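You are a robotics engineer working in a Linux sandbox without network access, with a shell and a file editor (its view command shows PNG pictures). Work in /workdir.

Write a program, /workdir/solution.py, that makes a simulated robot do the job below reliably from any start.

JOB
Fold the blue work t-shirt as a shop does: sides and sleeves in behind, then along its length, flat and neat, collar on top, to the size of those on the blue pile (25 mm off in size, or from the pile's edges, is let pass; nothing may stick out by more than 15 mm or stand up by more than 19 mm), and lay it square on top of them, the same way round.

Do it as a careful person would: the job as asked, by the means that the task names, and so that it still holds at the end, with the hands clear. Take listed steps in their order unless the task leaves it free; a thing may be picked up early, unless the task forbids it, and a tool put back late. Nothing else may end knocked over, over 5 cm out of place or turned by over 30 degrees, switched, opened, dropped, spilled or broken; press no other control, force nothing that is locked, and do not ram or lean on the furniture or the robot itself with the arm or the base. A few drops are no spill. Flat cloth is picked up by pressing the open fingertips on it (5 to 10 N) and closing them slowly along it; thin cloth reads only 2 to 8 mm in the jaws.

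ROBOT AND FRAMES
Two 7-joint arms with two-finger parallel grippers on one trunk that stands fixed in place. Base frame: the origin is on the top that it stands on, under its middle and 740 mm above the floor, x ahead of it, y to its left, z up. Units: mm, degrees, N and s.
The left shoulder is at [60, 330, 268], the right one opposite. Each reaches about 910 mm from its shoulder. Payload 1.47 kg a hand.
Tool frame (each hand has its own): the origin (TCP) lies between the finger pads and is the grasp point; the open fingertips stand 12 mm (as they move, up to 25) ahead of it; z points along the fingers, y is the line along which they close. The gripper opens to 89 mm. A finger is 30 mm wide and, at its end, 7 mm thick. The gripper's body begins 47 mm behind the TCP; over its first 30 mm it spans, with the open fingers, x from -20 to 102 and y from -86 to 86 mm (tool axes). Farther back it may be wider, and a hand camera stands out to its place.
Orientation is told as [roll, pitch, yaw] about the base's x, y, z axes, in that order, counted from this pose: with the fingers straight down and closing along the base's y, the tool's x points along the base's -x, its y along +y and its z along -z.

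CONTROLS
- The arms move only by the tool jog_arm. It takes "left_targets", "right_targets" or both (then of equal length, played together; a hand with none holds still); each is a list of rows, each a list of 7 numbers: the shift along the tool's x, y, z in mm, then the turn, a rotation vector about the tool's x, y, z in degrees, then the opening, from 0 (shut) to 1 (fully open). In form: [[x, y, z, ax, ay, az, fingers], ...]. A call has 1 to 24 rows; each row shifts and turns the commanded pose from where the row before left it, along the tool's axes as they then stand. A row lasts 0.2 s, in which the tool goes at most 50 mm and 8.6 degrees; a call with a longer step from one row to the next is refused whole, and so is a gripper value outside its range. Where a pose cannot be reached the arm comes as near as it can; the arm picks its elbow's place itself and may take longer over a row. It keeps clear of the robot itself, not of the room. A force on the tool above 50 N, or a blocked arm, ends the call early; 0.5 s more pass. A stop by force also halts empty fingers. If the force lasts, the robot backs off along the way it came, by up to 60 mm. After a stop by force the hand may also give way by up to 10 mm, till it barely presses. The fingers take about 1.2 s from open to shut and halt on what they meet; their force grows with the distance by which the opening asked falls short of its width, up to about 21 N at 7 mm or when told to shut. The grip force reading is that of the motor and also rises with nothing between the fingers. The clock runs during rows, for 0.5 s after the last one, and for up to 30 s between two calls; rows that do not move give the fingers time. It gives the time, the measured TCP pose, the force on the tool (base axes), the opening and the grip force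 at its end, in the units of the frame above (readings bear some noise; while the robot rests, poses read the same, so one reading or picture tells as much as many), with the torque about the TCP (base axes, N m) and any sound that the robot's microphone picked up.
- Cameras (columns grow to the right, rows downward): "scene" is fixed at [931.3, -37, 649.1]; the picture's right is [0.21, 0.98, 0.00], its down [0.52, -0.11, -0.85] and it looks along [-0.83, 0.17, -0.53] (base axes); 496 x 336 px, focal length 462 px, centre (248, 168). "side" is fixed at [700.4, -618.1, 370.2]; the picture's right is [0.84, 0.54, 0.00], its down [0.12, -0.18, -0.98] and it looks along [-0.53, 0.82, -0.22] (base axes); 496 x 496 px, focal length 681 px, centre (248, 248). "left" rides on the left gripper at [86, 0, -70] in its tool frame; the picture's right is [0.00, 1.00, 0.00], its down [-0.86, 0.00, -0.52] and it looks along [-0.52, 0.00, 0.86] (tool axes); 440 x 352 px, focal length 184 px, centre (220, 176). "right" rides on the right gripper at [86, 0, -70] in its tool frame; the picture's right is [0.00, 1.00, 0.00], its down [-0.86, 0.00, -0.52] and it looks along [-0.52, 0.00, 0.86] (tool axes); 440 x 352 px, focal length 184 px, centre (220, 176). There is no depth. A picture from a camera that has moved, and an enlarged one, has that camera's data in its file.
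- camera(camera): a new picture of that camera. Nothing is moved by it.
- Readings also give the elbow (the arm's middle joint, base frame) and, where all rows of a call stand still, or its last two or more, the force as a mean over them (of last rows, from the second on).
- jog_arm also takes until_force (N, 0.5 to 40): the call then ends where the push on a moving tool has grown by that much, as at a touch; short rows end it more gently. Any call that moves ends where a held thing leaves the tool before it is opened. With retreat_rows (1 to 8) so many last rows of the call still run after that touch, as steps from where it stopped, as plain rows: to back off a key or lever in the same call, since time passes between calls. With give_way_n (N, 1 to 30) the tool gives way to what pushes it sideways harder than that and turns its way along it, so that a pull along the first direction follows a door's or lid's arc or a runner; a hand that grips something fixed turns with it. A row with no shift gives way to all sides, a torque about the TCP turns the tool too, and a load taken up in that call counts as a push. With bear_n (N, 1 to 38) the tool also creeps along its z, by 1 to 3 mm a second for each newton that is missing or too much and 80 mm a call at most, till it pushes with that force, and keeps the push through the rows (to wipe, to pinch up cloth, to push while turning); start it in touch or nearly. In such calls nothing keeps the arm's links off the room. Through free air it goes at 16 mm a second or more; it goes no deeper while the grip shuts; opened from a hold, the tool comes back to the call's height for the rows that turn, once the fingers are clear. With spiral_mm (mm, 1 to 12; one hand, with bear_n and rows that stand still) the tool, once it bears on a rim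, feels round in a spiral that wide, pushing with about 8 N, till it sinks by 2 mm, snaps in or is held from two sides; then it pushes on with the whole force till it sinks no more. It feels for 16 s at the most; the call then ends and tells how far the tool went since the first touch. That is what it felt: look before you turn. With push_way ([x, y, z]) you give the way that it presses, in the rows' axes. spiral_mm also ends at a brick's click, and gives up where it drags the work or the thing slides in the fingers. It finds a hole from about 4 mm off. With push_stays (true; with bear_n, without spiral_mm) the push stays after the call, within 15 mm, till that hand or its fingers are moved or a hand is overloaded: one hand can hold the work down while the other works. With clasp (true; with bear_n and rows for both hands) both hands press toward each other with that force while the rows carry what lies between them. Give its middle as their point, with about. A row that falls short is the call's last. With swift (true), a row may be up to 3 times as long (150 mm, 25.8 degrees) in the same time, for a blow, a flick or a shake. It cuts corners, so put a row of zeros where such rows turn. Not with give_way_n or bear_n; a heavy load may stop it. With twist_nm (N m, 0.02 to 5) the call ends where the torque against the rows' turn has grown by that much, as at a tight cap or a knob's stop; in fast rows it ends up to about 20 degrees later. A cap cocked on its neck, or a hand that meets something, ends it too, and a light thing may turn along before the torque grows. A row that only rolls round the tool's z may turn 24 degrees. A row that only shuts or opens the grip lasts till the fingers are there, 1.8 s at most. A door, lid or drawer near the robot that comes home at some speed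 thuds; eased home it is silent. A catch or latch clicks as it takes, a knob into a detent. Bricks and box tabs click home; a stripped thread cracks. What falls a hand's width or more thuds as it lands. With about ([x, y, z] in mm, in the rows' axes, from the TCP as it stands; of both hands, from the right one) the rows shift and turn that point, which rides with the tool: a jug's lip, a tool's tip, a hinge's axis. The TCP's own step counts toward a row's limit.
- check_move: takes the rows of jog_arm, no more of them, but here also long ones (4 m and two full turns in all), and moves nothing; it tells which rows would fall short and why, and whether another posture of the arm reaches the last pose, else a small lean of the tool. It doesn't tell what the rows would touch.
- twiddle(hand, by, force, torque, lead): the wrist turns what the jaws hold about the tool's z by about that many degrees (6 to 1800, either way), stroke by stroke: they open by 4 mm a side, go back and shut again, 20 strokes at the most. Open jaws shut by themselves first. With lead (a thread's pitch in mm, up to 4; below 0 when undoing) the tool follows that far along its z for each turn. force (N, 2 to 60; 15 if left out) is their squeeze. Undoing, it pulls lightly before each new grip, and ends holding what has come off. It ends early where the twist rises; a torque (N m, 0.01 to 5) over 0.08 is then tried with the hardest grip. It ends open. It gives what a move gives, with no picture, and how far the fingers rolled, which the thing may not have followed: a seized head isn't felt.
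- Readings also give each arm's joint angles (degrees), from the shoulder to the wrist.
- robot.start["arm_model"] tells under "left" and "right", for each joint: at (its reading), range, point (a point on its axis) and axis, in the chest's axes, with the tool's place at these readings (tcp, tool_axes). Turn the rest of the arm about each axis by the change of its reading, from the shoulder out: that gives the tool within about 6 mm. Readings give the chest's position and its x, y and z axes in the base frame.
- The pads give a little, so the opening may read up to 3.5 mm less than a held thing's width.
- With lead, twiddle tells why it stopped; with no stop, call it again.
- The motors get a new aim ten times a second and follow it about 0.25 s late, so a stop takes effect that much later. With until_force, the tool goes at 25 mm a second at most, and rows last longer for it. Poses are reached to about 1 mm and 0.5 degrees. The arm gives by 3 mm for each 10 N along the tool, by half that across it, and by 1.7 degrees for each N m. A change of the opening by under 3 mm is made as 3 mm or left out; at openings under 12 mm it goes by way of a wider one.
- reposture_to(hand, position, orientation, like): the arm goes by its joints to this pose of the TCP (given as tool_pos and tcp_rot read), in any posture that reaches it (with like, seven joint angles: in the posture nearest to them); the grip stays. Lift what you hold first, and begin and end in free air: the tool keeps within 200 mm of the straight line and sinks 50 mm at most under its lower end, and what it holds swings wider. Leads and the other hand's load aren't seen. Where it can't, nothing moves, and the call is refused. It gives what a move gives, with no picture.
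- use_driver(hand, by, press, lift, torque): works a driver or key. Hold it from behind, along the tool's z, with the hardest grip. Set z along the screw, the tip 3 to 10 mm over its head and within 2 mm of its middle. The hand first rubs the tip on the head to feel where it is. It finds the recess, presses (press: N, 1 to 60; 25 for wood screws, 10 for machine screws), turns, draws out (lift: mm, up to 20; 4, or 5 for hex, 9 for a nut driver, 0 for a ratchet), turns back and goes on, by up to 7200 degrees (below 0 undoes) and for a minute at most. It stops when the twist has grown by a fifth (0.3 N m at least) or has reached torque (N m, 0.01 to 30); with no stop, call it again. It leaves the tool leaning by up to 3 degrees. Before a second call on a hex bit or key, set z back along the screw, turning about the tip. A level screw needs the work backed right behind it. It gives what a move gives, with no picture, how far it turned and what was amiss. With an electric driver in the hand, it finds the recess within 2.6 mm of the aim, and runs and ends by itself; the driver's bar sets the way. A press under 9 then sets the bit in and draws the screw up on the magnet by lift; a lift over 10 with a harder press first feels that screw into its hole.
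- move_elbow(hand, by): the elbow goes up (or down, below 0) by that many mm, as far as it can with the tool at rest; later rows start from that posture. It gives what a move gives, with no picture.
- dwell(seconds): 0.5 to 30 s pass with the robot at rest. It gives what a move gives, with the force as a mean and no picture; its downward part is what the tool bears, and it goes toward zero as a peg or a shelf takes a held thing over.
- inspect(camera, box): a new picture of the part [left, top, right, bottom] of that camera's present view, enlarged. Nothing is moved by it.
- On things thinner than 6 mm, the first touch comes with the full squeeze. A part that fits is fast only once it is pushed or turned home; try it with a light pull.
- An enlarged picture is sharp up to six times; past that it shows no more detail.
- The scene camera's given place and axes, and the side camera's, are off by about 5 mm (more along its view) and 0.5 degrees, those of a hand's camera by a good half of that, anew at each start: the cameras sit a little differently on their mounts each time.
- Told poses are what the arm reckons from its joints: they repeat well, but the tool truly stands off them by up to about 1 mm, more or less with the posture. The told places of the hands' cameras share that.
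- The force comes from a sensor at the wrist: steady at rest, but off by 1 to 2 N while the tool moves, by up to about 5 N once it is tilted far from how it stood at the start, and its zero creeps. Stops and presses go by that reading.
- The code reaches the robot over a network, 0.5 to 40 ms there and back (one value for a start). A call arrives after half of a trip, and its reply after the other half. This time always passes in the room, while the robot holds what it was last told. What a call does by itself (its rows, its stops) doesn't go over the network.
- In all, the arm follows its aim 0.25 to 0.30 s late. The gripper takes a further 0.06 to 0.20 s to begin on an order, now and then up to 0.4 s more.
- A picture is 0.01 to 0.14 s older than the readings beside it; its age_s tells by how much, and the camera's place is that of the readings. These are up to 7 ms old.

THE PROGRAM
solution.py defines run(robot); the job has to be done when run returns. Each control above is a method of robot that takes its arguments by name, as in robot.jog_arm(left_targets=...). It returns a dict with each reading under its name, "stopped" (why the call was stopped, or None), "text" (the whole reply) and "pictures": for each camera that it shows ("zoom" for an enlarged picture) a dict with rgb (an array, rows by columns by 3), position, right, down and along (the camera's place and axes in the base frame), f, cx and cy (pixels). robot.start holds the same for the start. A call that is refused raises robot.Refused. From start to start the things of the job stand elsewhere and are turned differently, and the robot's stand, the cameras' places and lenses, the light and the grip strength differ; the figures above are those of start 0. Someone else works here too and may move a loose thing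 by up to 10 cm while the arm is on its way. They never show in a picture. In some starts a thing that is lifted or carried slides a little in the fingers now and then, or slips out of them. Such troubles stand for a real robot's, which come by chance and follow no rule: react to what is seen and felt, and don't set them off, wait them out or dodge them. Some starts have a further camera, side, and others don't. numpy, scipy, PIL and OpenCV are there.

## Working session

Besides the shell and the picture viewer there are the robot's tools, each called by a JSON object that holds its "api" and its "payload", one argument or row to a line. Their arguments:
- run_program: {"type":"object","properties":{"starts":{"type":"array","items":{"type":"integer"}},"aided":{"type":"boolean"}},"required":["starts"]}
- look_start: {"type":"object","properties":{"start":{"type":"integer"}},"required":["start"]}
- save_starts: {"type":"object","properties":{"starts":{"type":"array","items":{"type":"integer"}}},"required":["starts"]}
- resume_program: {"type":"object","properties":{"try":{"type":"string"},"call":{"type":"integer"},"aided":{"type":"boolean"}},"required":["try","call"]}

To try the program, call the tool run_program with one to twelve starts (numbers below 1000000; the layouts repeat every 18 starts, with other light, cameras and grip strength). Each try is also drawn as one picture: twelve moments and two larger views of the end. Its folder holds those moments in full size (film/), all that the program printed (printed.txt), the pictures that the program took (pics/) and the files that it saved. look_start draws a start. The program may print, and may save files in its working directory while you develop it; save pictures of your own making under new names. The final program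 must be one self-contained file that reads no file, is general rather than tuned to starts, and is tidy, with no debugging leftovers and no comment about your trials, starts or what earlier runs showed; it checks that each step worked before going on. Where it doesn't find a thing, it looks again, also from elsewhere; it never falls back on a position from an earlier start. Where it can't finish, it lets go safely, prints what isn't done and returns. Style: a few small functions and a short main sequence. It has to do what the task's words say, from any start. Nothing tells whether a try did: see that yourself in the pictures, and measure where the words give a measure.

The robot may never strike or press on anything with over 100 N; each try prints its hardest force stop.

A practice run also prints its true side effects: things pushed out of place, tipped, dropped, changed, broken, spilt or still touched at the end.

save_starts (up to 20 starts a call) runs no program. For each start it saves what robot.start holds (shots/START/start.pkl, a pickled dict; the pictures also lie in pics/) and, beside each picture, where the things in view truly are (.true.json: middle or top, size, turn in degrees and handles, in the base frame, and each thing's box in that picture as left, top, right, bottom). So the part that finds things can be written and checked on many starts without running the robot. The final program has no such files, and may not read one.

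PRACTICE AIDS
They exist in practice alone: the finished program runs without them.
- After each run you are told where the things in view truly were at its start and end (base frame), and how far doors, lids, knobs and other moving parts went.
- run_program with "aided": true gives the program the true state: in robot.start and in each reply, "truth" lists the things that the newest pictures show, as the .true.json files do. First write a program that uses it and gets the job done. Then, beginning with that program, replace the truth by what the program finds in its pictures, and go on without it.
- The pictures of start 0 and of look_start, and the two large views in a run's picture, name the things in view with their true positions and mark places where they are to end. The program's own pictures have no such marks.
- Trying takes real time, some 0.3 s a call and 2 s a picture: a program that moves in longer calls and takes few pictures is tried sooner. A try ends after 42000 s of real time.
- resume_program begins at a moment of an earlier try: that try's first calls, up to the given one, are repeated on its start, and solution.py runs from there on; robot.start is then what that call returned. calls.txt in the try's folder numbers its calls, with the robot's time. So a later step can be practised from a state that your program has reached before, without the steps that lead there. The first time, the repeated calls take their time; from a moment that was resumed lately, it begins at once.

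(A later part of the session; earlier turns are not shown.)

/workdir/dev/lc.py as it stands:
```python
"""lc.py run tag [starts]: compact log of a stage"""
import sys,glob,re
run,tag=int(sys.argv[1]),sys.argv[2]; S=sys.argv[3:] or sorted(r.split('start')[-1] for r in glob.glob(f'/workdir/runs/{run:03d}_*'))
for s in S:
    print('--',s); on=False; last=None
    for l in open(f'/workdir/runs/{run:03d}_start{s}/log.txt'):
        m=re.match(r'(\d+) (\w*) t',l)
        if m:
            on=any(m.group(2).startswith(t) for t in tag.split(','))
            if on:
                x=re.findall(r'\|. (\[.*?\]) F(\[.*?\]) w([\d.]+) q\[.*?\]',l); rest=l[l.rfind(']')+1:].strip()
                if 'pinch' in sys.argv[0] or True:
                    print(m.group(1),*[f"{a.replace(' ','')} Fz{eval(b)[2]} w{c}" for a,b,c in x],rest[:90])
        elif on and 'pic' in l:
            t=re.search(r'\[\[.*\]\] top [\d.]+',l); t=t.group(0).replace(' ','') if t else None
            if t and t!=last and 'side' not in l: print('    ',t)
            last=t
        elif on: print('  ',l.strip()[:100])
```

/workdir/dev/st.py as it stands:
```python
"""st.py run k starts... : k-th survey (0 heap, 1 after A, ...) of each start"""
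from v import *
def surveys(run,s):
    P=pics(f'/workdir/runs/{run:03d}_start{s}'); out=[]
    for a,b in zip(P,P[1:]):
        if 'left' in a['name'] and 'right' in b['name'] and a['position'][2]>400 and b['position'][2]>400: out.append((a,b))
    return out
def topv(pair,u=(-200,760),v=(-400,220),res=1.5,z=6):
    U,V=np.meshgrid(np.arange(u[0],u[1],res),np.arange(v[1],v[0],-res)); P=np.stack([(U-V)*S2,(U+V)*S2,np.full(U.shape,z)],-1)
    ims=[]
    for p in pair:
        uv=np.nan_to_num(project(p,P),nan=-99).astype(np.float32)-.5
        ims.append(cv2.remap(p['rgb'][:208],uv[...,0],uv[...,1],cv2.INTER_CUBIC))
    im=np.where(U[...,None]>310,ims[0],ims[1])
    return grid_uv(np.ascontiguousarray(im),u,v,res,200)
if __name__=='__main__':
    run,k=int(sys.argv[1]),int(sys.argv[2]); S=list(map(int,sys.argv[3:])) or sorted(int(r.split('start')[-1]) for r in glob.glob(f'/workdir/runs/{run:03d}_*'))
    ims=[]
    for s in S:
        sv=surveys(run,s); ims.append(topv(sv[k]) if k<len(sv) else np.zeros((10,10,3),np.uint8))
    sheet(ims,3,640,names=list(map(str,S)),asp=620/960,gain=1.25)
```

View /workdir/dev/o1.png

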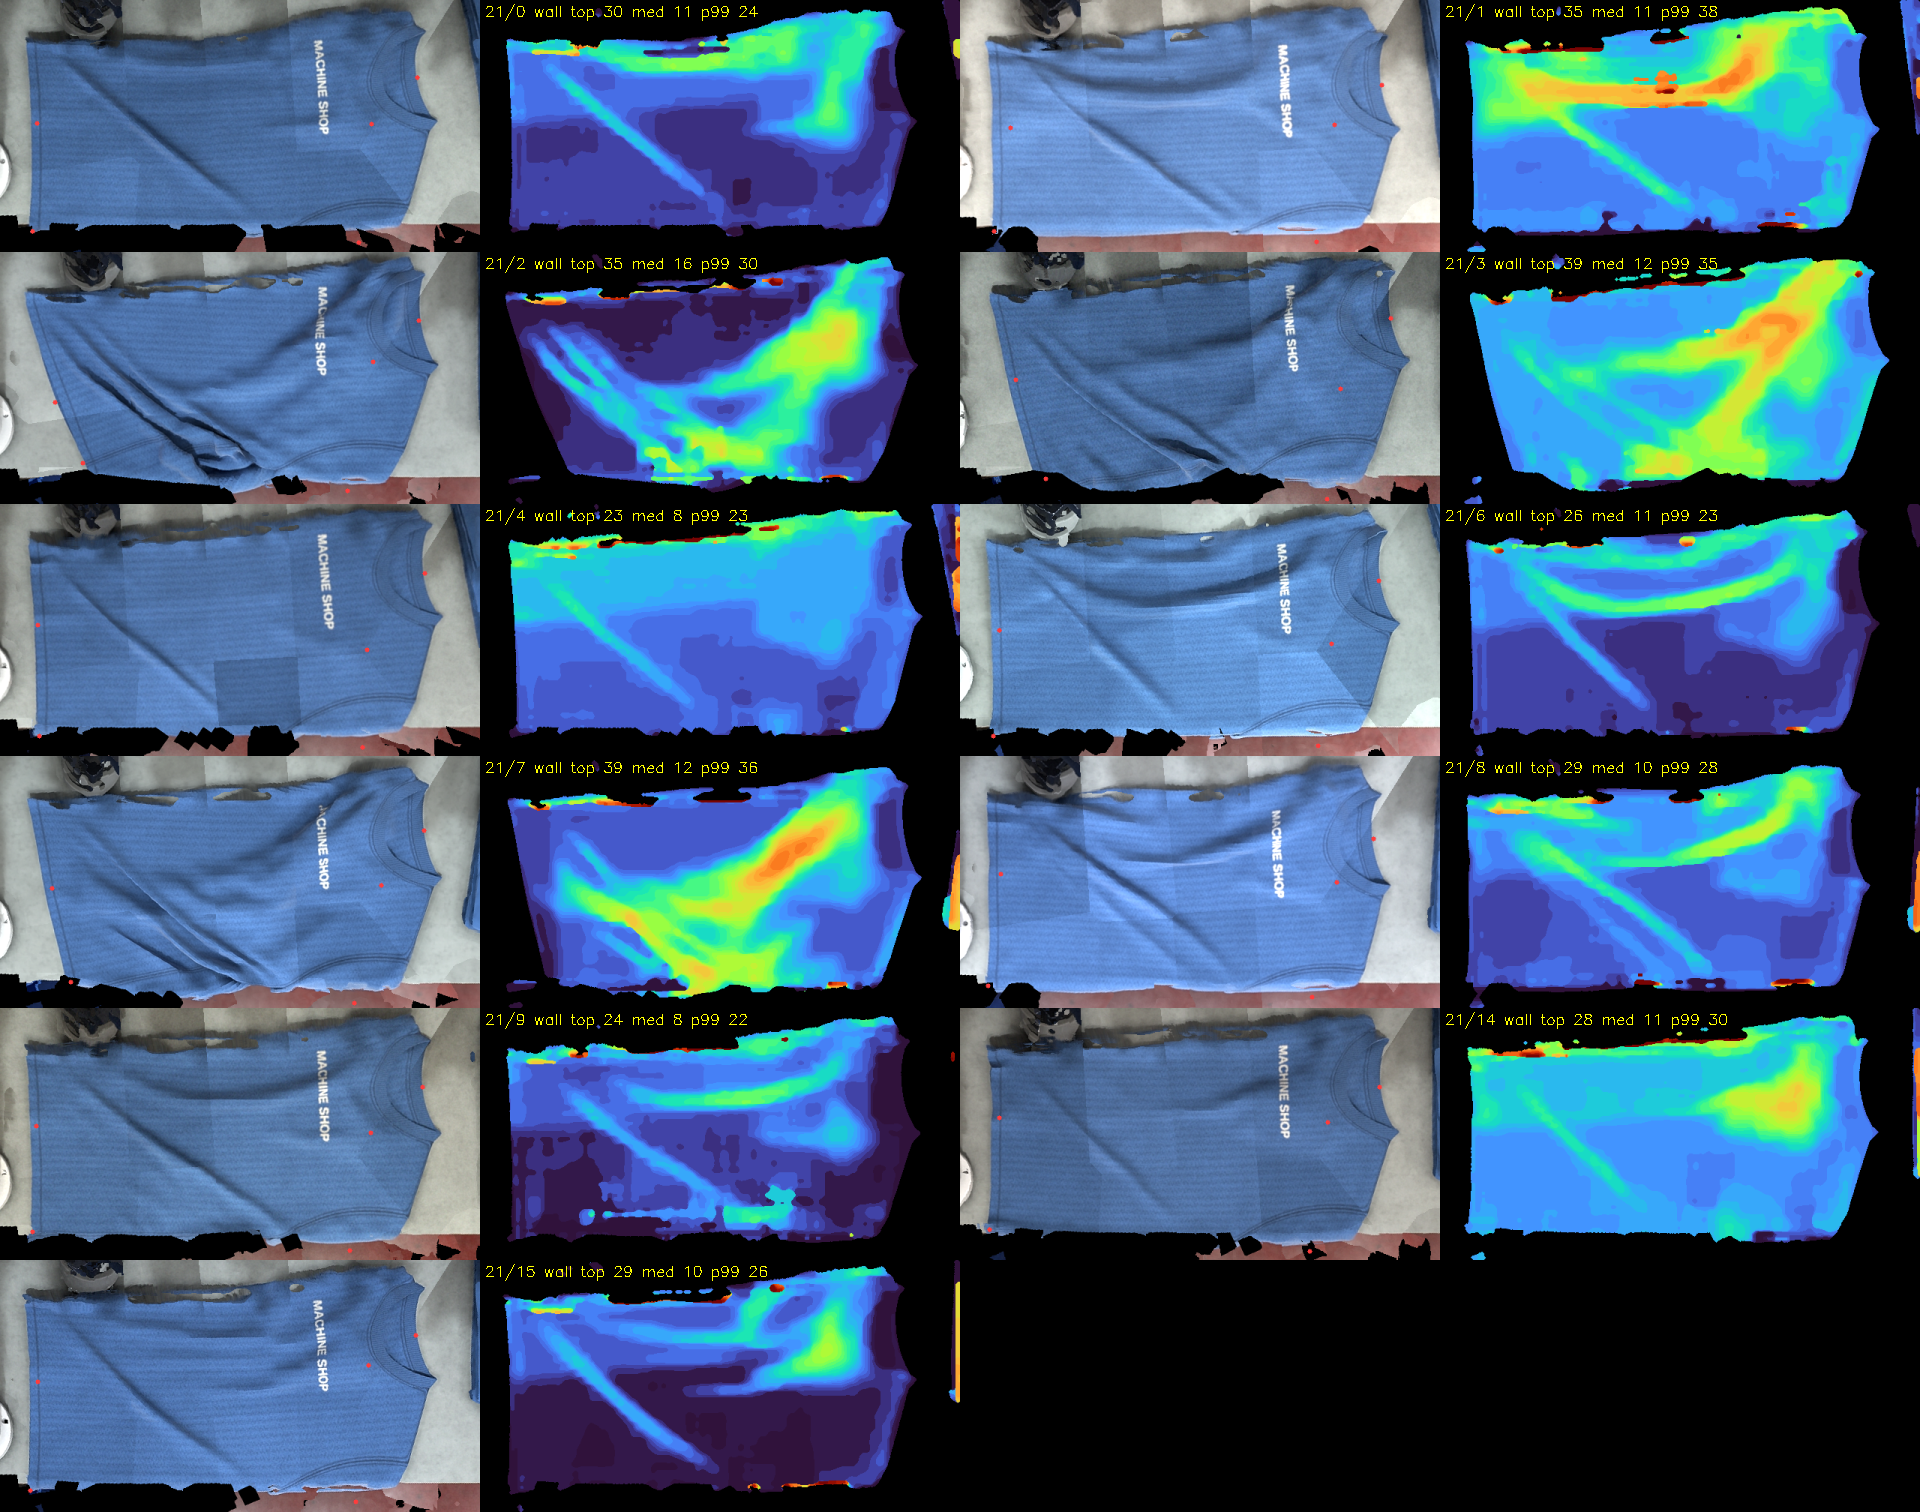

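View /workdir/dev/o2.png

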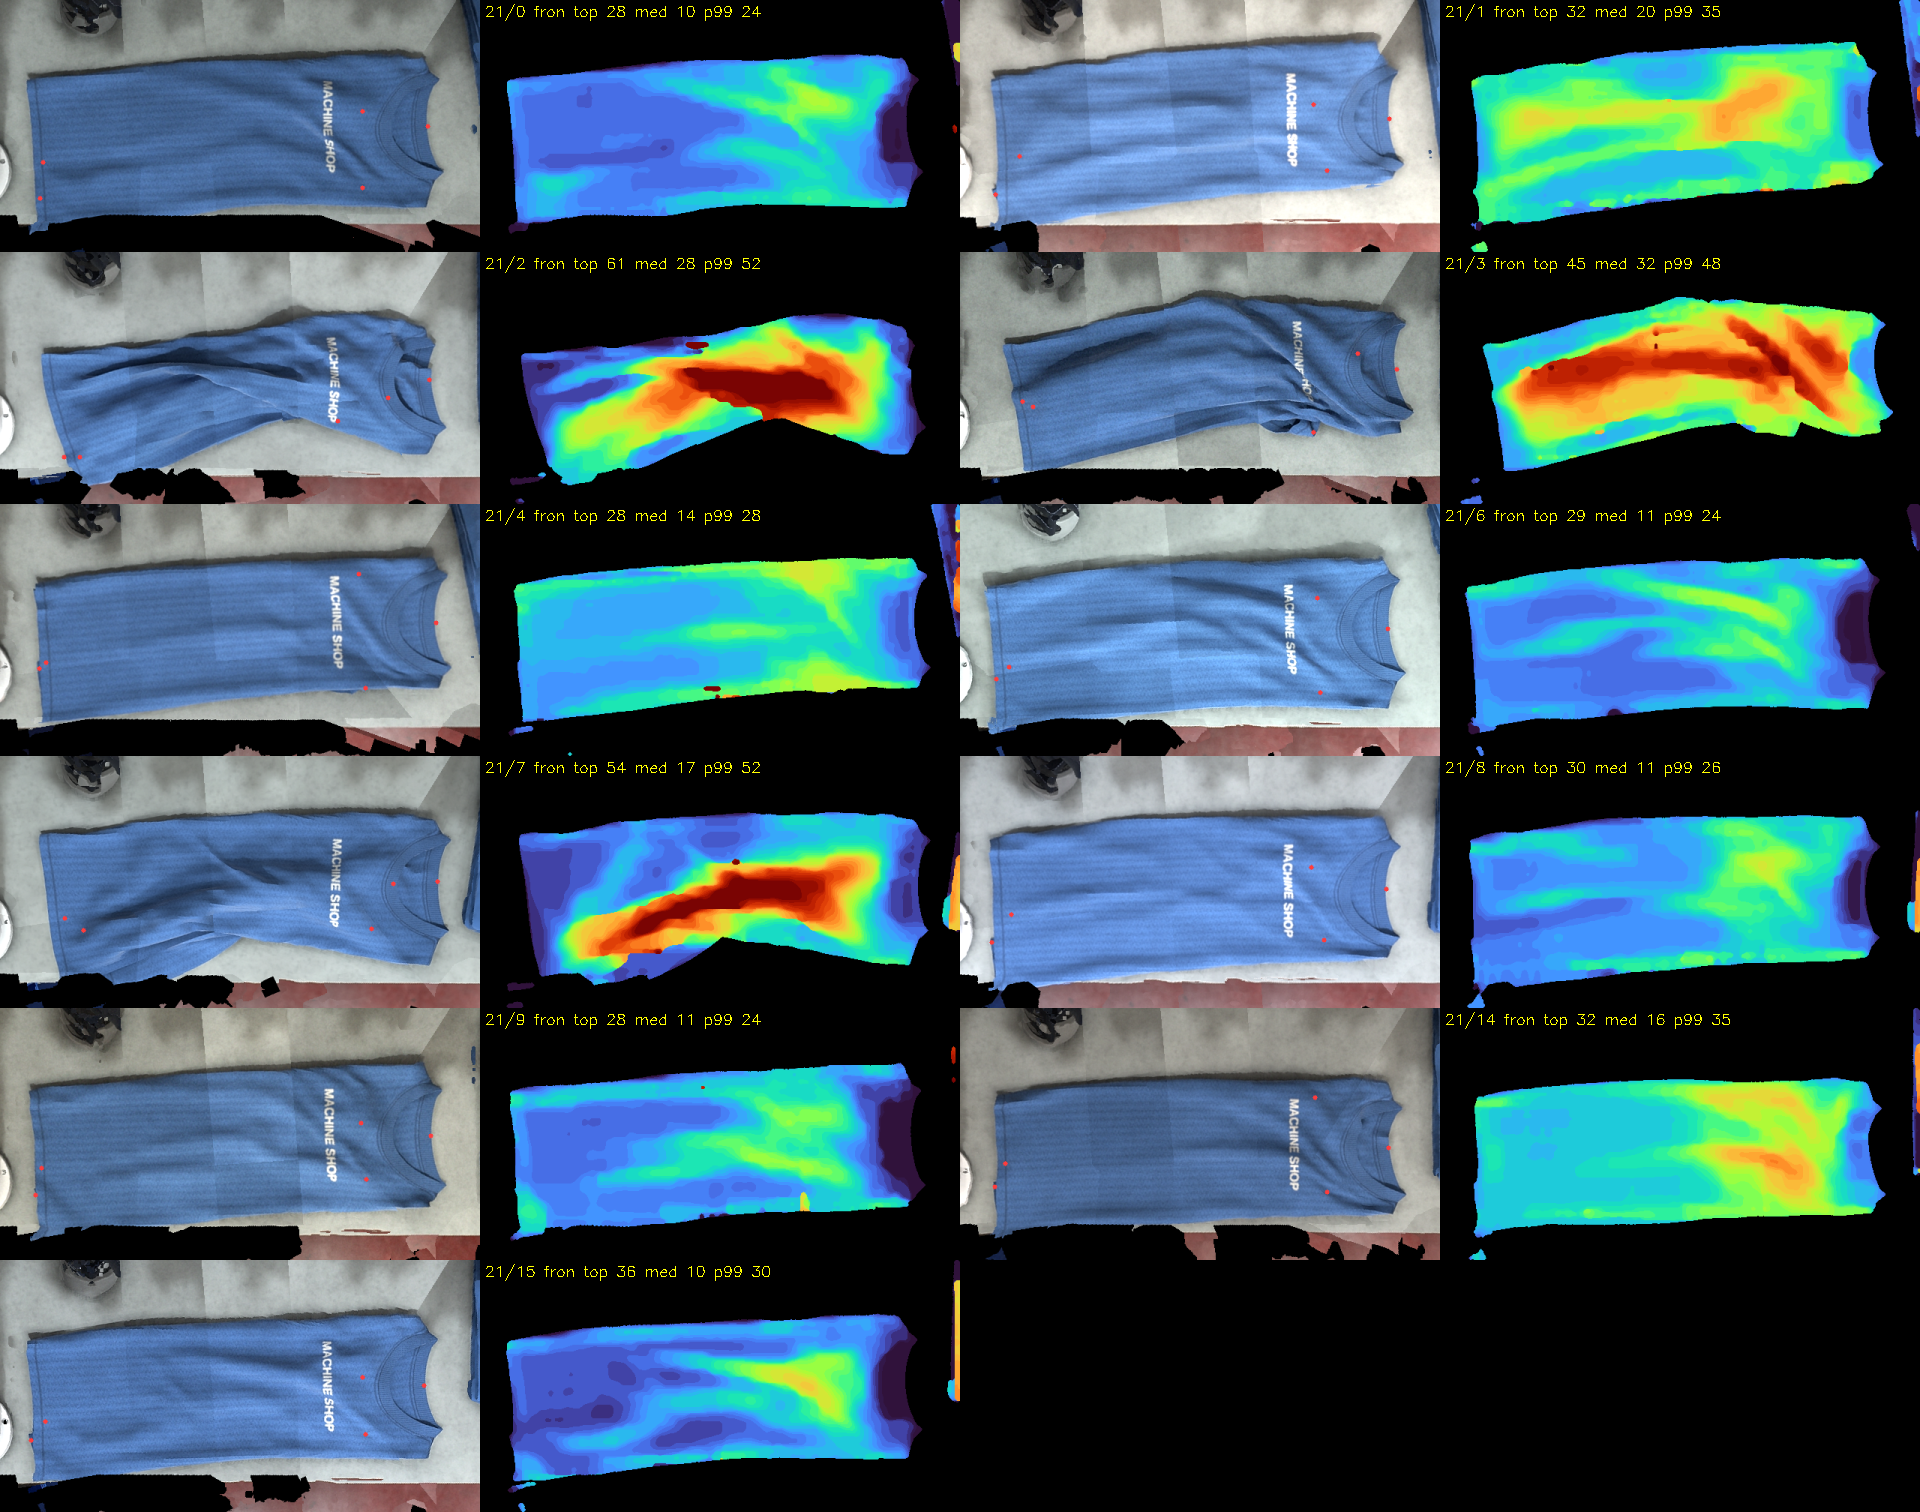

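View /workdir/dev/o3.png

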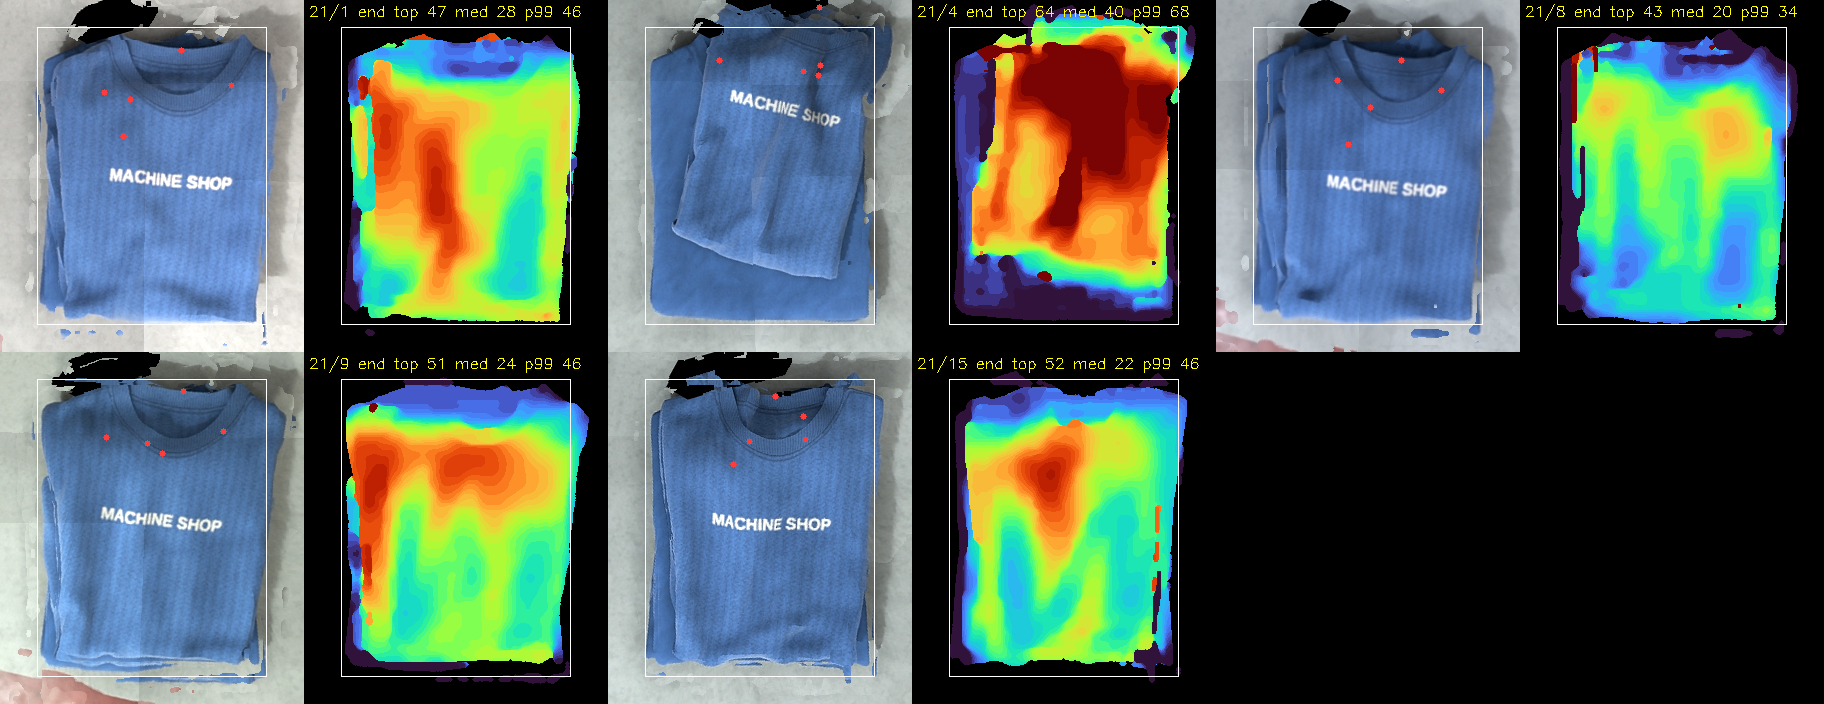

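```bash
cd /workdir/dev; python3 st.py 21 1 0 1 2 3 4 6 7 8 9 14 15; python3 lc.py 21 spread,fold_wall 2 3 7 4 | cut -c1-200
```

```text
-- 2
7 [554,104,314] Fz-1.1 w88.7 [80,-480,275] Fz-0.8 w88.7 
8 [42,-184,120] Fz-0.1 w88.7 [80,-480,275] Fz-0.5 w88.7 
     [[144,-288,2],[288,-174,6],[240,-240,1],[9,-179,3],[138,-6,6]]top65.0
10 [43,-183,4] Fz0.1 w35.5 [80,-479,275] Fz-0.5 w88.7 
11 [43,-185,2] Fz5.9 w4.4 [80,-479,275] Fz-0.4 w88.7 
12 [245,-143,196] Fz0.2 w4.0 [80,-479,275] Fz-0.4 w88.7 
13 [244,-143,196] Fz0.3 w4.0 [132,-333,140] Fz-0.1 w35.9 
14 [244,-143,196] Fz0.0 w4.0 [173,-273,6] Fz0.0 w35.9 
15 [244,-143,196] Fz0.2 w4.0 [176,-274,4] Fz8.5 w4.0 
16 [450,-447,432] Fz-1.7 w4.0 [27,-448,428] Fz0.7 w3.6 
17 [558,-448,431] Fz-2.2 w4.0 [28,-448,428] Fz0.7 w3.6 
18 [413,96,14] Fz4.1 w4.0 [-87,-66,13] Fz0.0 w3.6 
19 [414,96,13] Fz0.3 w26.8 [-87,-66,13] Fz-0.2 w26.4 
20 [444,86,106] Fz0.0 w26.8 [-62,-76,107] Fz-0.3 w26.4 
25 [554,104,314] Fz-1.0 w26.8 [-36,-211,119] Fz0.0 w26.4 
26 [546,-108,120] Fz-0.3 w26.8 [-35,-211,120] Fz0.1 w26.4 
     [[-71,-37,7],[-21,-390,-129],[477,-394,-202],[429,122,12],[586,-214,2]]top37.0
29 [547,-108,5] Fz-0.1 w35.9 [-35,-212,9] Fz0.0 w35.9 
30 [548,-109,2] Fz6.1 w4.0 [-35,-211,5] Fz6.8 w2.5 
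31 [619,-353,259] Fz-0.8 w4.0 [9,-404,202] Fz-1.0 w2.5 
32 [508,-9,8] Fz0.6 w4.0 [-85,-62,7] Fz0.1 w2.5 
33 [507,-11,7] Fz2.5 w26.8 [-85,-62,7] Fz-0.2 w26.4 
34 [507,2,99] Fz-0.7 w26.8 [-82,-62,101] Fz-0.3 w26.4 
-- 3
7 [553,104,314] Fz-0.1 w88.8 [80,-481,275] Fz0.1 w88.8 
8 [50,-94,120] Fz0.1 w88.8 [80,-480,275] Fz0.1 w88.8 
     [[128,-231,2],[298,-163,6],[233,-211,1],[30,-88,3],[202,42,6]]top65.0
10 [50,-93,5] Fz-0.1 w36.0 [80,-480,275] Fz0.0 w88.8 
11 [49,-95,2] Fz6.8 w4.4 [80,-480,275] Fz0.0 w88.8 
12 [251,-110,197] Fz-0.1 w4.4 [80,-480,275] Fz0.3 w88.8 
13 [252,-110,197] Fz-0.4 w4.4 [108,-277,141] Fz0.1 w35.2 
14 [251,-110,197] Fz-0.3 w4.4 [150,-217,5] Fz0.2 w35.2 
15 [252,-110,197] Fz-0.3 w4.4 [152,-218,2] Fz6.8 w4.4 
16 [450,-448,429] Fz-0.8 w4.4 [27,-451,425] Fz-0.6 w3.6 
17 [560,-448,430] Fz-0.5 w4.4 [27,-451,425] Fz-0.6 w3.6 
18 [409,96,14] Fz2.4 w4.4 [-86,-67,12] Fz0.2 w3.6 
19 [409,95,12] Fz0.5 w26.0 [-86,-67,12] Fz0.2 w26.4 
20 [439,85,106] Fz-0.2 w26.4 [-60,-77,107] Fz0.0 w26.4 
25 [554,104,315] Fz0.0 w26.4 [-57,-191,120] Fz0.3 w26.4 
26 [546,-108,120] Fz0.2 w26.4 [-57,-191,120] Fz0.2 w26.4 
     [[-89,-49,2],[-20,-387,-150],[499,-401,-201],[400,107,9],[590,-210,2]]top35.0
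29 [546,-109,5] Fz0.3 w36.0 [-57,-191,8] Fz0.2 w35.6 
30 [548,-110,2] Fz6.1 w3.6 [-56,-190,5] Fz7.8 w3.2 
31 [594,-348,246] Fz-1.0 w3.6 [-23,-375,192] Fz-0.4 w2.9 
32 [526,-10,8] Fz1.1 w3.6 [-86,-62,7] Fz0.3 w2.9 
33 [526,-10,7] Fz0.3 w26.4 [-86,-61,7] Fz0.3 w26.8 
34 [526,3,99] Fz0.3 w26.4 [-83,-61,101] Fz0.1 w26.8 
-- 7
7 [554,104,314] Fz-0.4 w88.8 [80,-481,275] Fz0.2 w88.8 
8 [32,-173,120] Fz-0.1 w88.8 [80,-480,275] Fz-0.2 w88.8 
     [[117,-293,2],[279,-206,6],[219,-262,1],[3,-161,3],[160,-14,6]]top65.0
10 [33,-172,5] Fz0.2 w36.0 [80,-481,275] Fz0.2 w88.8 
11 [33,-174,2] Fz7.8 w4.4 [80,-481,275] Fz-0.1 w88.8 
12 [233,-133,197] Fz-0.2 w4.0 [80,-481,275] Fz0.0 w88.8 
13 [233,-133,197] Fz-0.3 w4.0 [104,-340,140] Fz0.2 w35.2 
14 [233,-133,197] Fz-0.5 w4.0 [143,-281,5] Fz0.2 w35.2 
15 [233,-133,197] Fz-0.3 w4.0 [145,-281,3] Fz6.8 w4.4 
16 [451,-449,430] Fz-1.4 w4.0 [26,-449,428] Fz-1.4 w4.0 
17 [559,-448,430] Fz-1.2 w4.0 [27,-448,428] Fz-1.7 w4.0 
18 [413,93,13] Fz6.0 w4.0 [-86,-67,13] Fz0.3 w4.0 
19 [412,93,14] Fz0.4 w26.8 [-86,-67,13] Fz0.1 w27.2 
20 [443,83,104] Fz-0.2 w27.2 [-61,-77,107] Fz0.1 w27.2 
25 [554,104,314] Fz-0.8 w27.2 [-43,-194,120] Fz0.2 w27.2 
26 [542,-101,120] Fz-0.3 w26.8 [-43,-194,120] Fz0.5 w27.2 
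     [[-78,-37,2],[-18,-385,-141],[478,-395,-203],[395,111,1],[585,-214,2]]top36.0
29 [543,-102,5] Fz0.2 w35.6 [-42,-194,8] Fz0.1 w35.6 
30 [543,-104,2] Fz7.0 w3.6 [-41,-193,4] Fz6.2 w2.8 
31 [608,-338,250] Fz-1.1 w3.6 [-5,-378,193] Fz-0.4 w2.8 
32 [508,-10,7] Fz0.7 w3.6 [-83,-61,7] Fz0.1 w2.8 
33 [508,-10,7] Fz-0.4 w26.4 [-83,-61,7] Fz0.0 w26.8 
34 [508,2,100] Fz-0.5 w26.4 [-81,-61,102] Fz0.0 w26.8 
-- 4
13 [553,104,315] Fz0.2 w62.4 [80,-480,275] Fz0.1 w88.8 
14 [6,-127,120] Fz0.2 w62.4 [80,-480,275] Fz0.0 w88.8 
     [[98,-253,2],[257,-163,6],[199,-220,1],[-19,-124,3],[134,28,6]]top66.0
16 [6,-127,5] Fz0.7 w35.6 [80,-480,275] Fz0.1 w88.8 
17 [5,-129,2] Fz7.4 w3.9 [80,-480,275] Fz0.1 w88.8 
18 [206,-108,198] Fz0.0 w3.9 [80,-480,275] Fz0.1 w88.8 
19 [206,-108,197] Fz0.2 w3.9 [83,-296,140] Fz0.2 w35.3 
20 [206,-108,198] Fz0.1 w3.9 [123,-236,5] Fz0.3 w35.3 
21 [206,-108,197] Fz0.1 w3.9 [125,-236,2] Fz6.9 w4.5 
22 [450,-447,430] Fz-0.6 w3.9 [27,-450,427] Fz-0.5 w3.9 
23 [559,-447,430] Fz-0.7 w3.9 [28,-450,426] Fz-0.5 w3.9 
24 [412,96,14] Fz2.5 w3.9 [-90,-67,13] Fz0.4 w3.6 
25 [412,96,13] Fz0.5 w26.9 [-90,-67,13] Fz0.2 w26.9 
26 [442,86,107] Fz0.4 w26.9 [-64,-78,108] Fz-0.1 w26.9 
31 [553,104,314] Fz-0.1 w26.9 [-61,-191,119] Fz0.2 w26.9 
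32 [535,-106,119] Fz0.4 w26.9 [-61,-191,120] Fz0.4 w26.9 
     [[-98,-39,2],[-35,-387,-147],[491,-392,-202],[390,110,8],[578,-206,2]]top34.0
35 [536,-105,6] Fz0.1 w36.1 [-60,-191,9] Fz0.2 w35.6 
36 [538,-107,3] Fz6.9 w4.5 [-60,-191,5] Fz7.3 w3.1 
37 [612,-343,247] Fz-0.9 w4.5 [-25,-375,193] Fz-0.4 w3.1 
38 [522,-10,8] Fz3.0 w3.9 [-84,-61,7] Fz3.9 w3.1 
39 [522,-10,7] Fz1.8 w26.0 [-84,-61,8] Fz0.5 w27.2 
40 [523,2,99] Fz0.3 w26.0 [-82,-61,101] Fz0.1 w27.2 
```

View /workdir/dev/o.png

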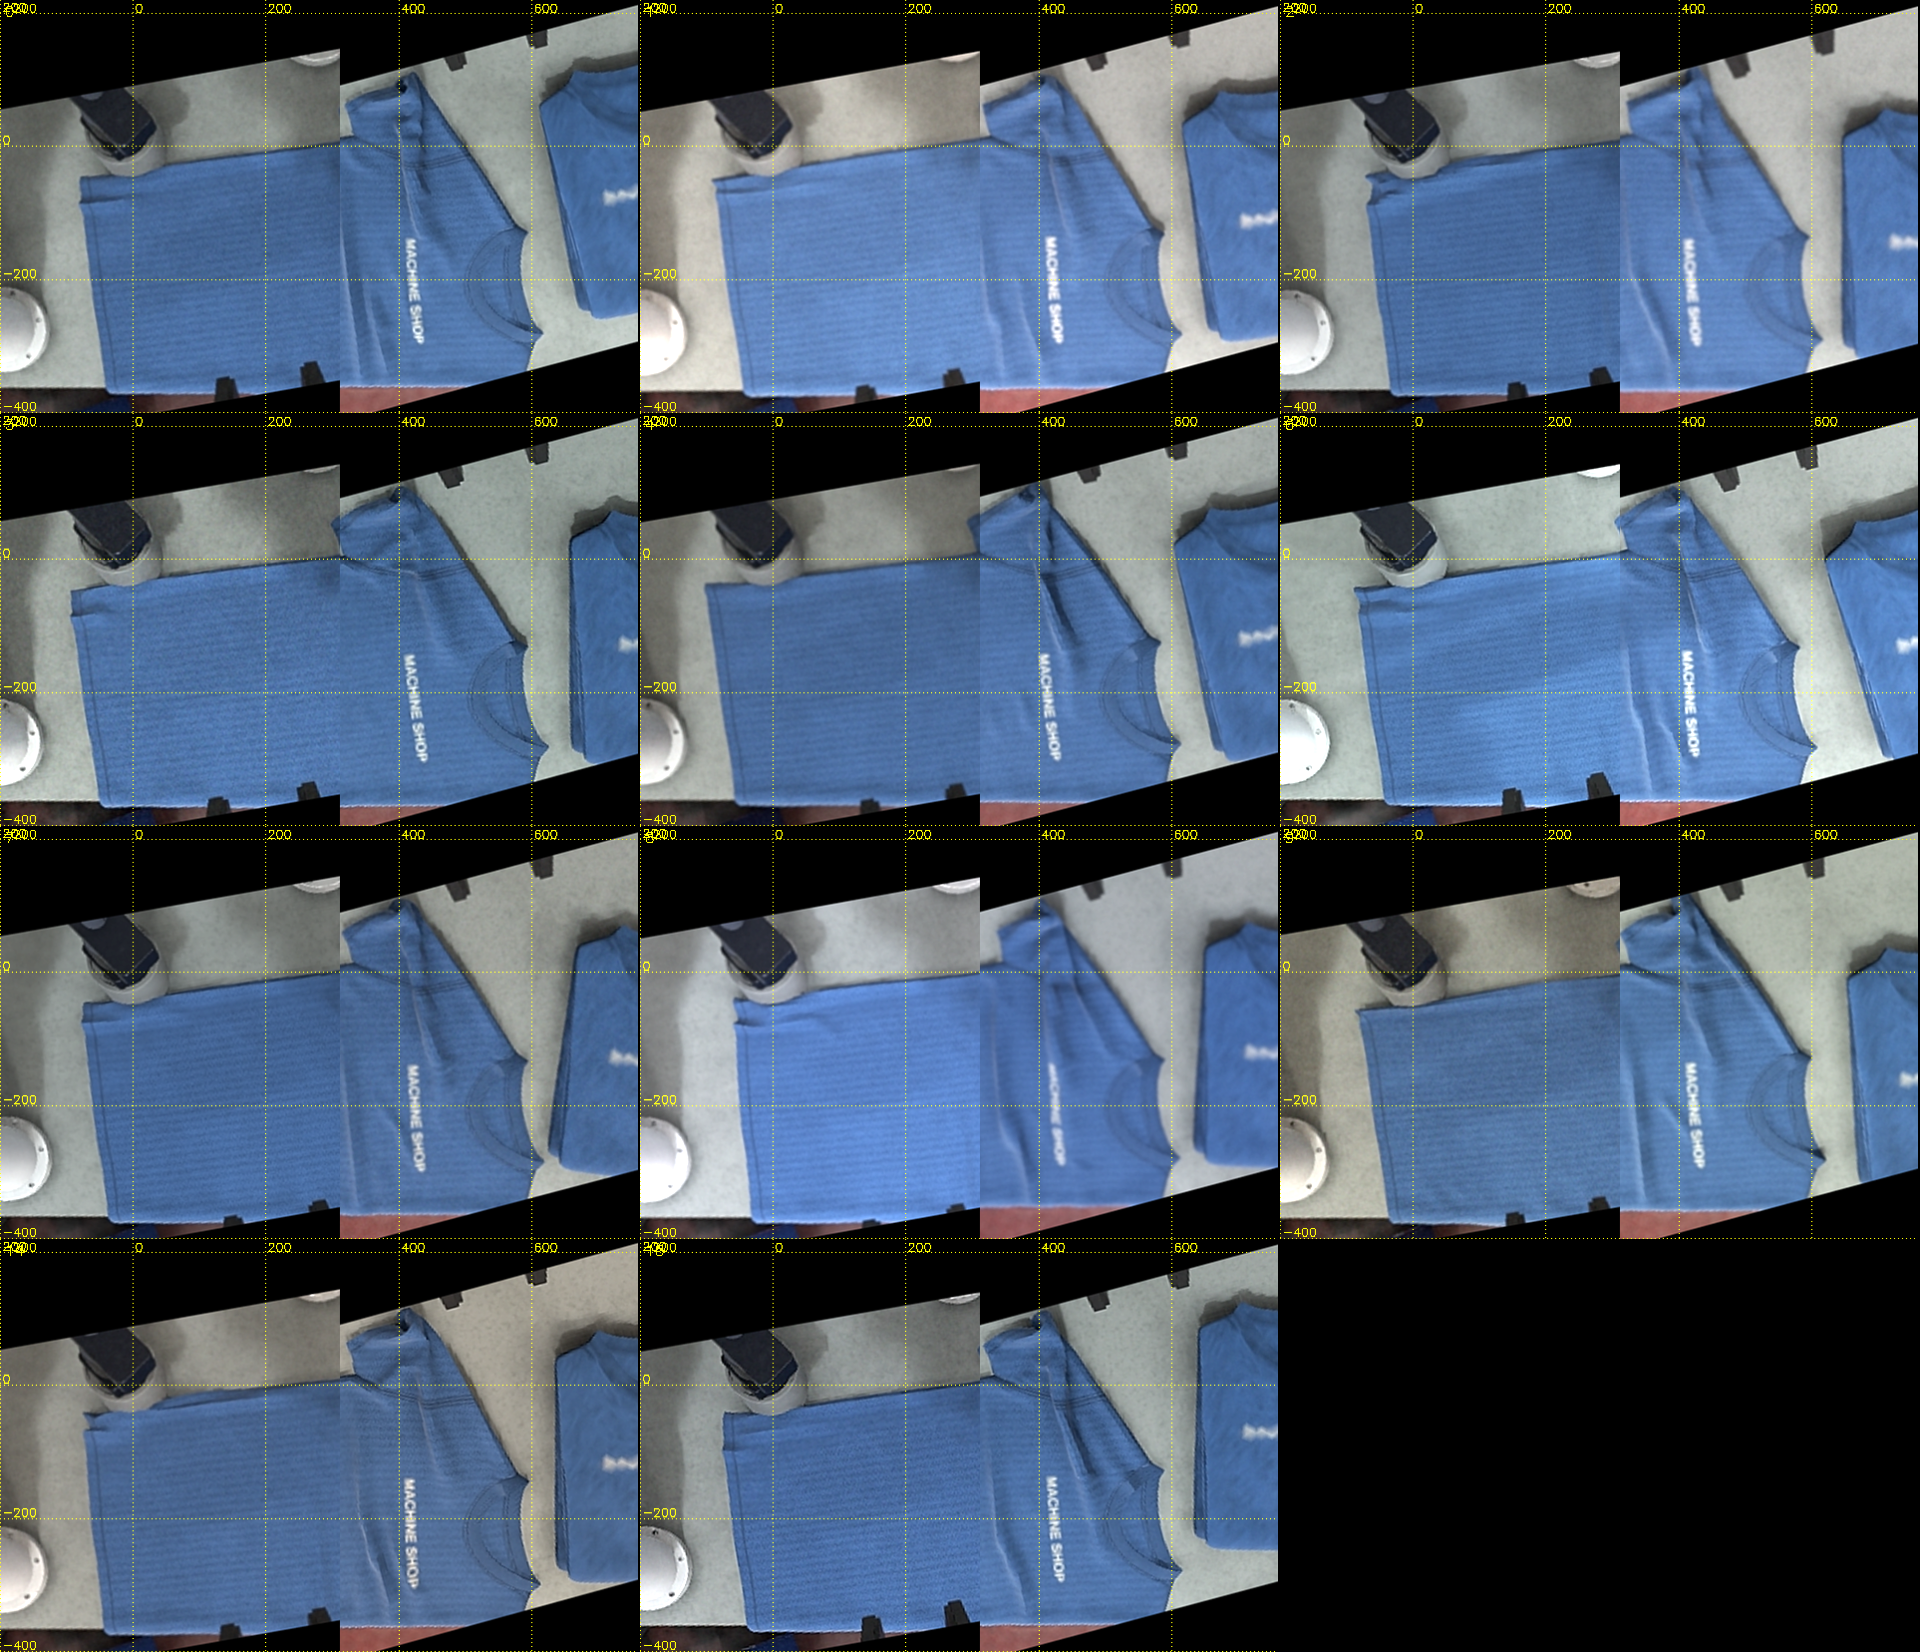

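```bash
cd /workdir/dev; ls ../runs/021_start2/ ../runs/021_start2/film ../runs/021_start2/pics | head -120; cat ../runs/021_start2/calls.txt | sed -n 25,45p | cut -c1-160
```

```text
../runs/021_start2/:
calls.txt
film
film.png
log.txt
pics
printed.txt
solution.py
stereo.pkl

../runs/021_start2/film:
00_0s.png
01_15s.png
02_33s.png
03_45s.png
04_60s.png
05_75s.png
06_92s.png
07_103s.png
08_121s.png
09_137s.png
10_154s.png
11_171s.png

../runs/021_start2/pics:
000_left.json
000_left.png
000_right.json
000_right.png
000_scene.json
000_scene.png
000_side.json
000_side.png
002_left.json
002_left.png
005_left.json
005_left.png
007_right.json
007_right.png
011_left.json
011_left.png
028_left.json
028_left.png
031_right.json
031_right.png
035_right.json
035_right.png
036_left.json
036_left.png
050_zoom.json
050_zoom.png
052_zoom.json
052_zoom.png
054_zoom.json
054_zoom.png
057_zoom.json
057_zoom.png
059_zoom.json
059_zoom.png
061_zoom.json
061_zoom.png
064_zoom.json
064_zoom.png
066_zoom.json
066_zoom.png
068_zoom.json
068_zoom.png
071_left.json
071_left.png
073_right.json
073_right.png
077_right.json
077_right.png
078_left.json
078_left.png
091_zoom.json
091_zoom.png
093_zoom.json
093_zoom.png
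095_zoom.json
095_zoom.png
097_zoom.json
097_zoom.png
099_zoom.json
099_zoom.png
102_zoom.json
102_zoom.png
104_zoom.json
104_zoom.png
106_zoom.json
106_zoom.png
108_zoom.json
108_zoom.png
111_left.json
111_left.png
113_right.json
113_right.png
120_left.json
120_left.png
122_left.json
122_left.png
124_right.json
124_right.png
25 56.2 s reposture_to
26 59.7 s reposture_to
27 59.7 s camera
28 59.8 s camera
29 61.2 s jog_arm
30 68.2 s jog_arm
31 71.4 s jog_arm
32 74.9 s jog_arm
33 77.1 s jog_arm
34 78.2 s jog_arm
35 80.5 s reposture_to
36 84.6 s reposture_to
37 86.0 s jog_arm
38 86.0 s inspect
39 88.0 s jog_arm
40 88.0 s inspect
41 90.0 s jog_arm
42 90.0 s inspect
43 92.2 s jog_arm
44 92.2 s inspect
45 93.6 s jog_arm
```

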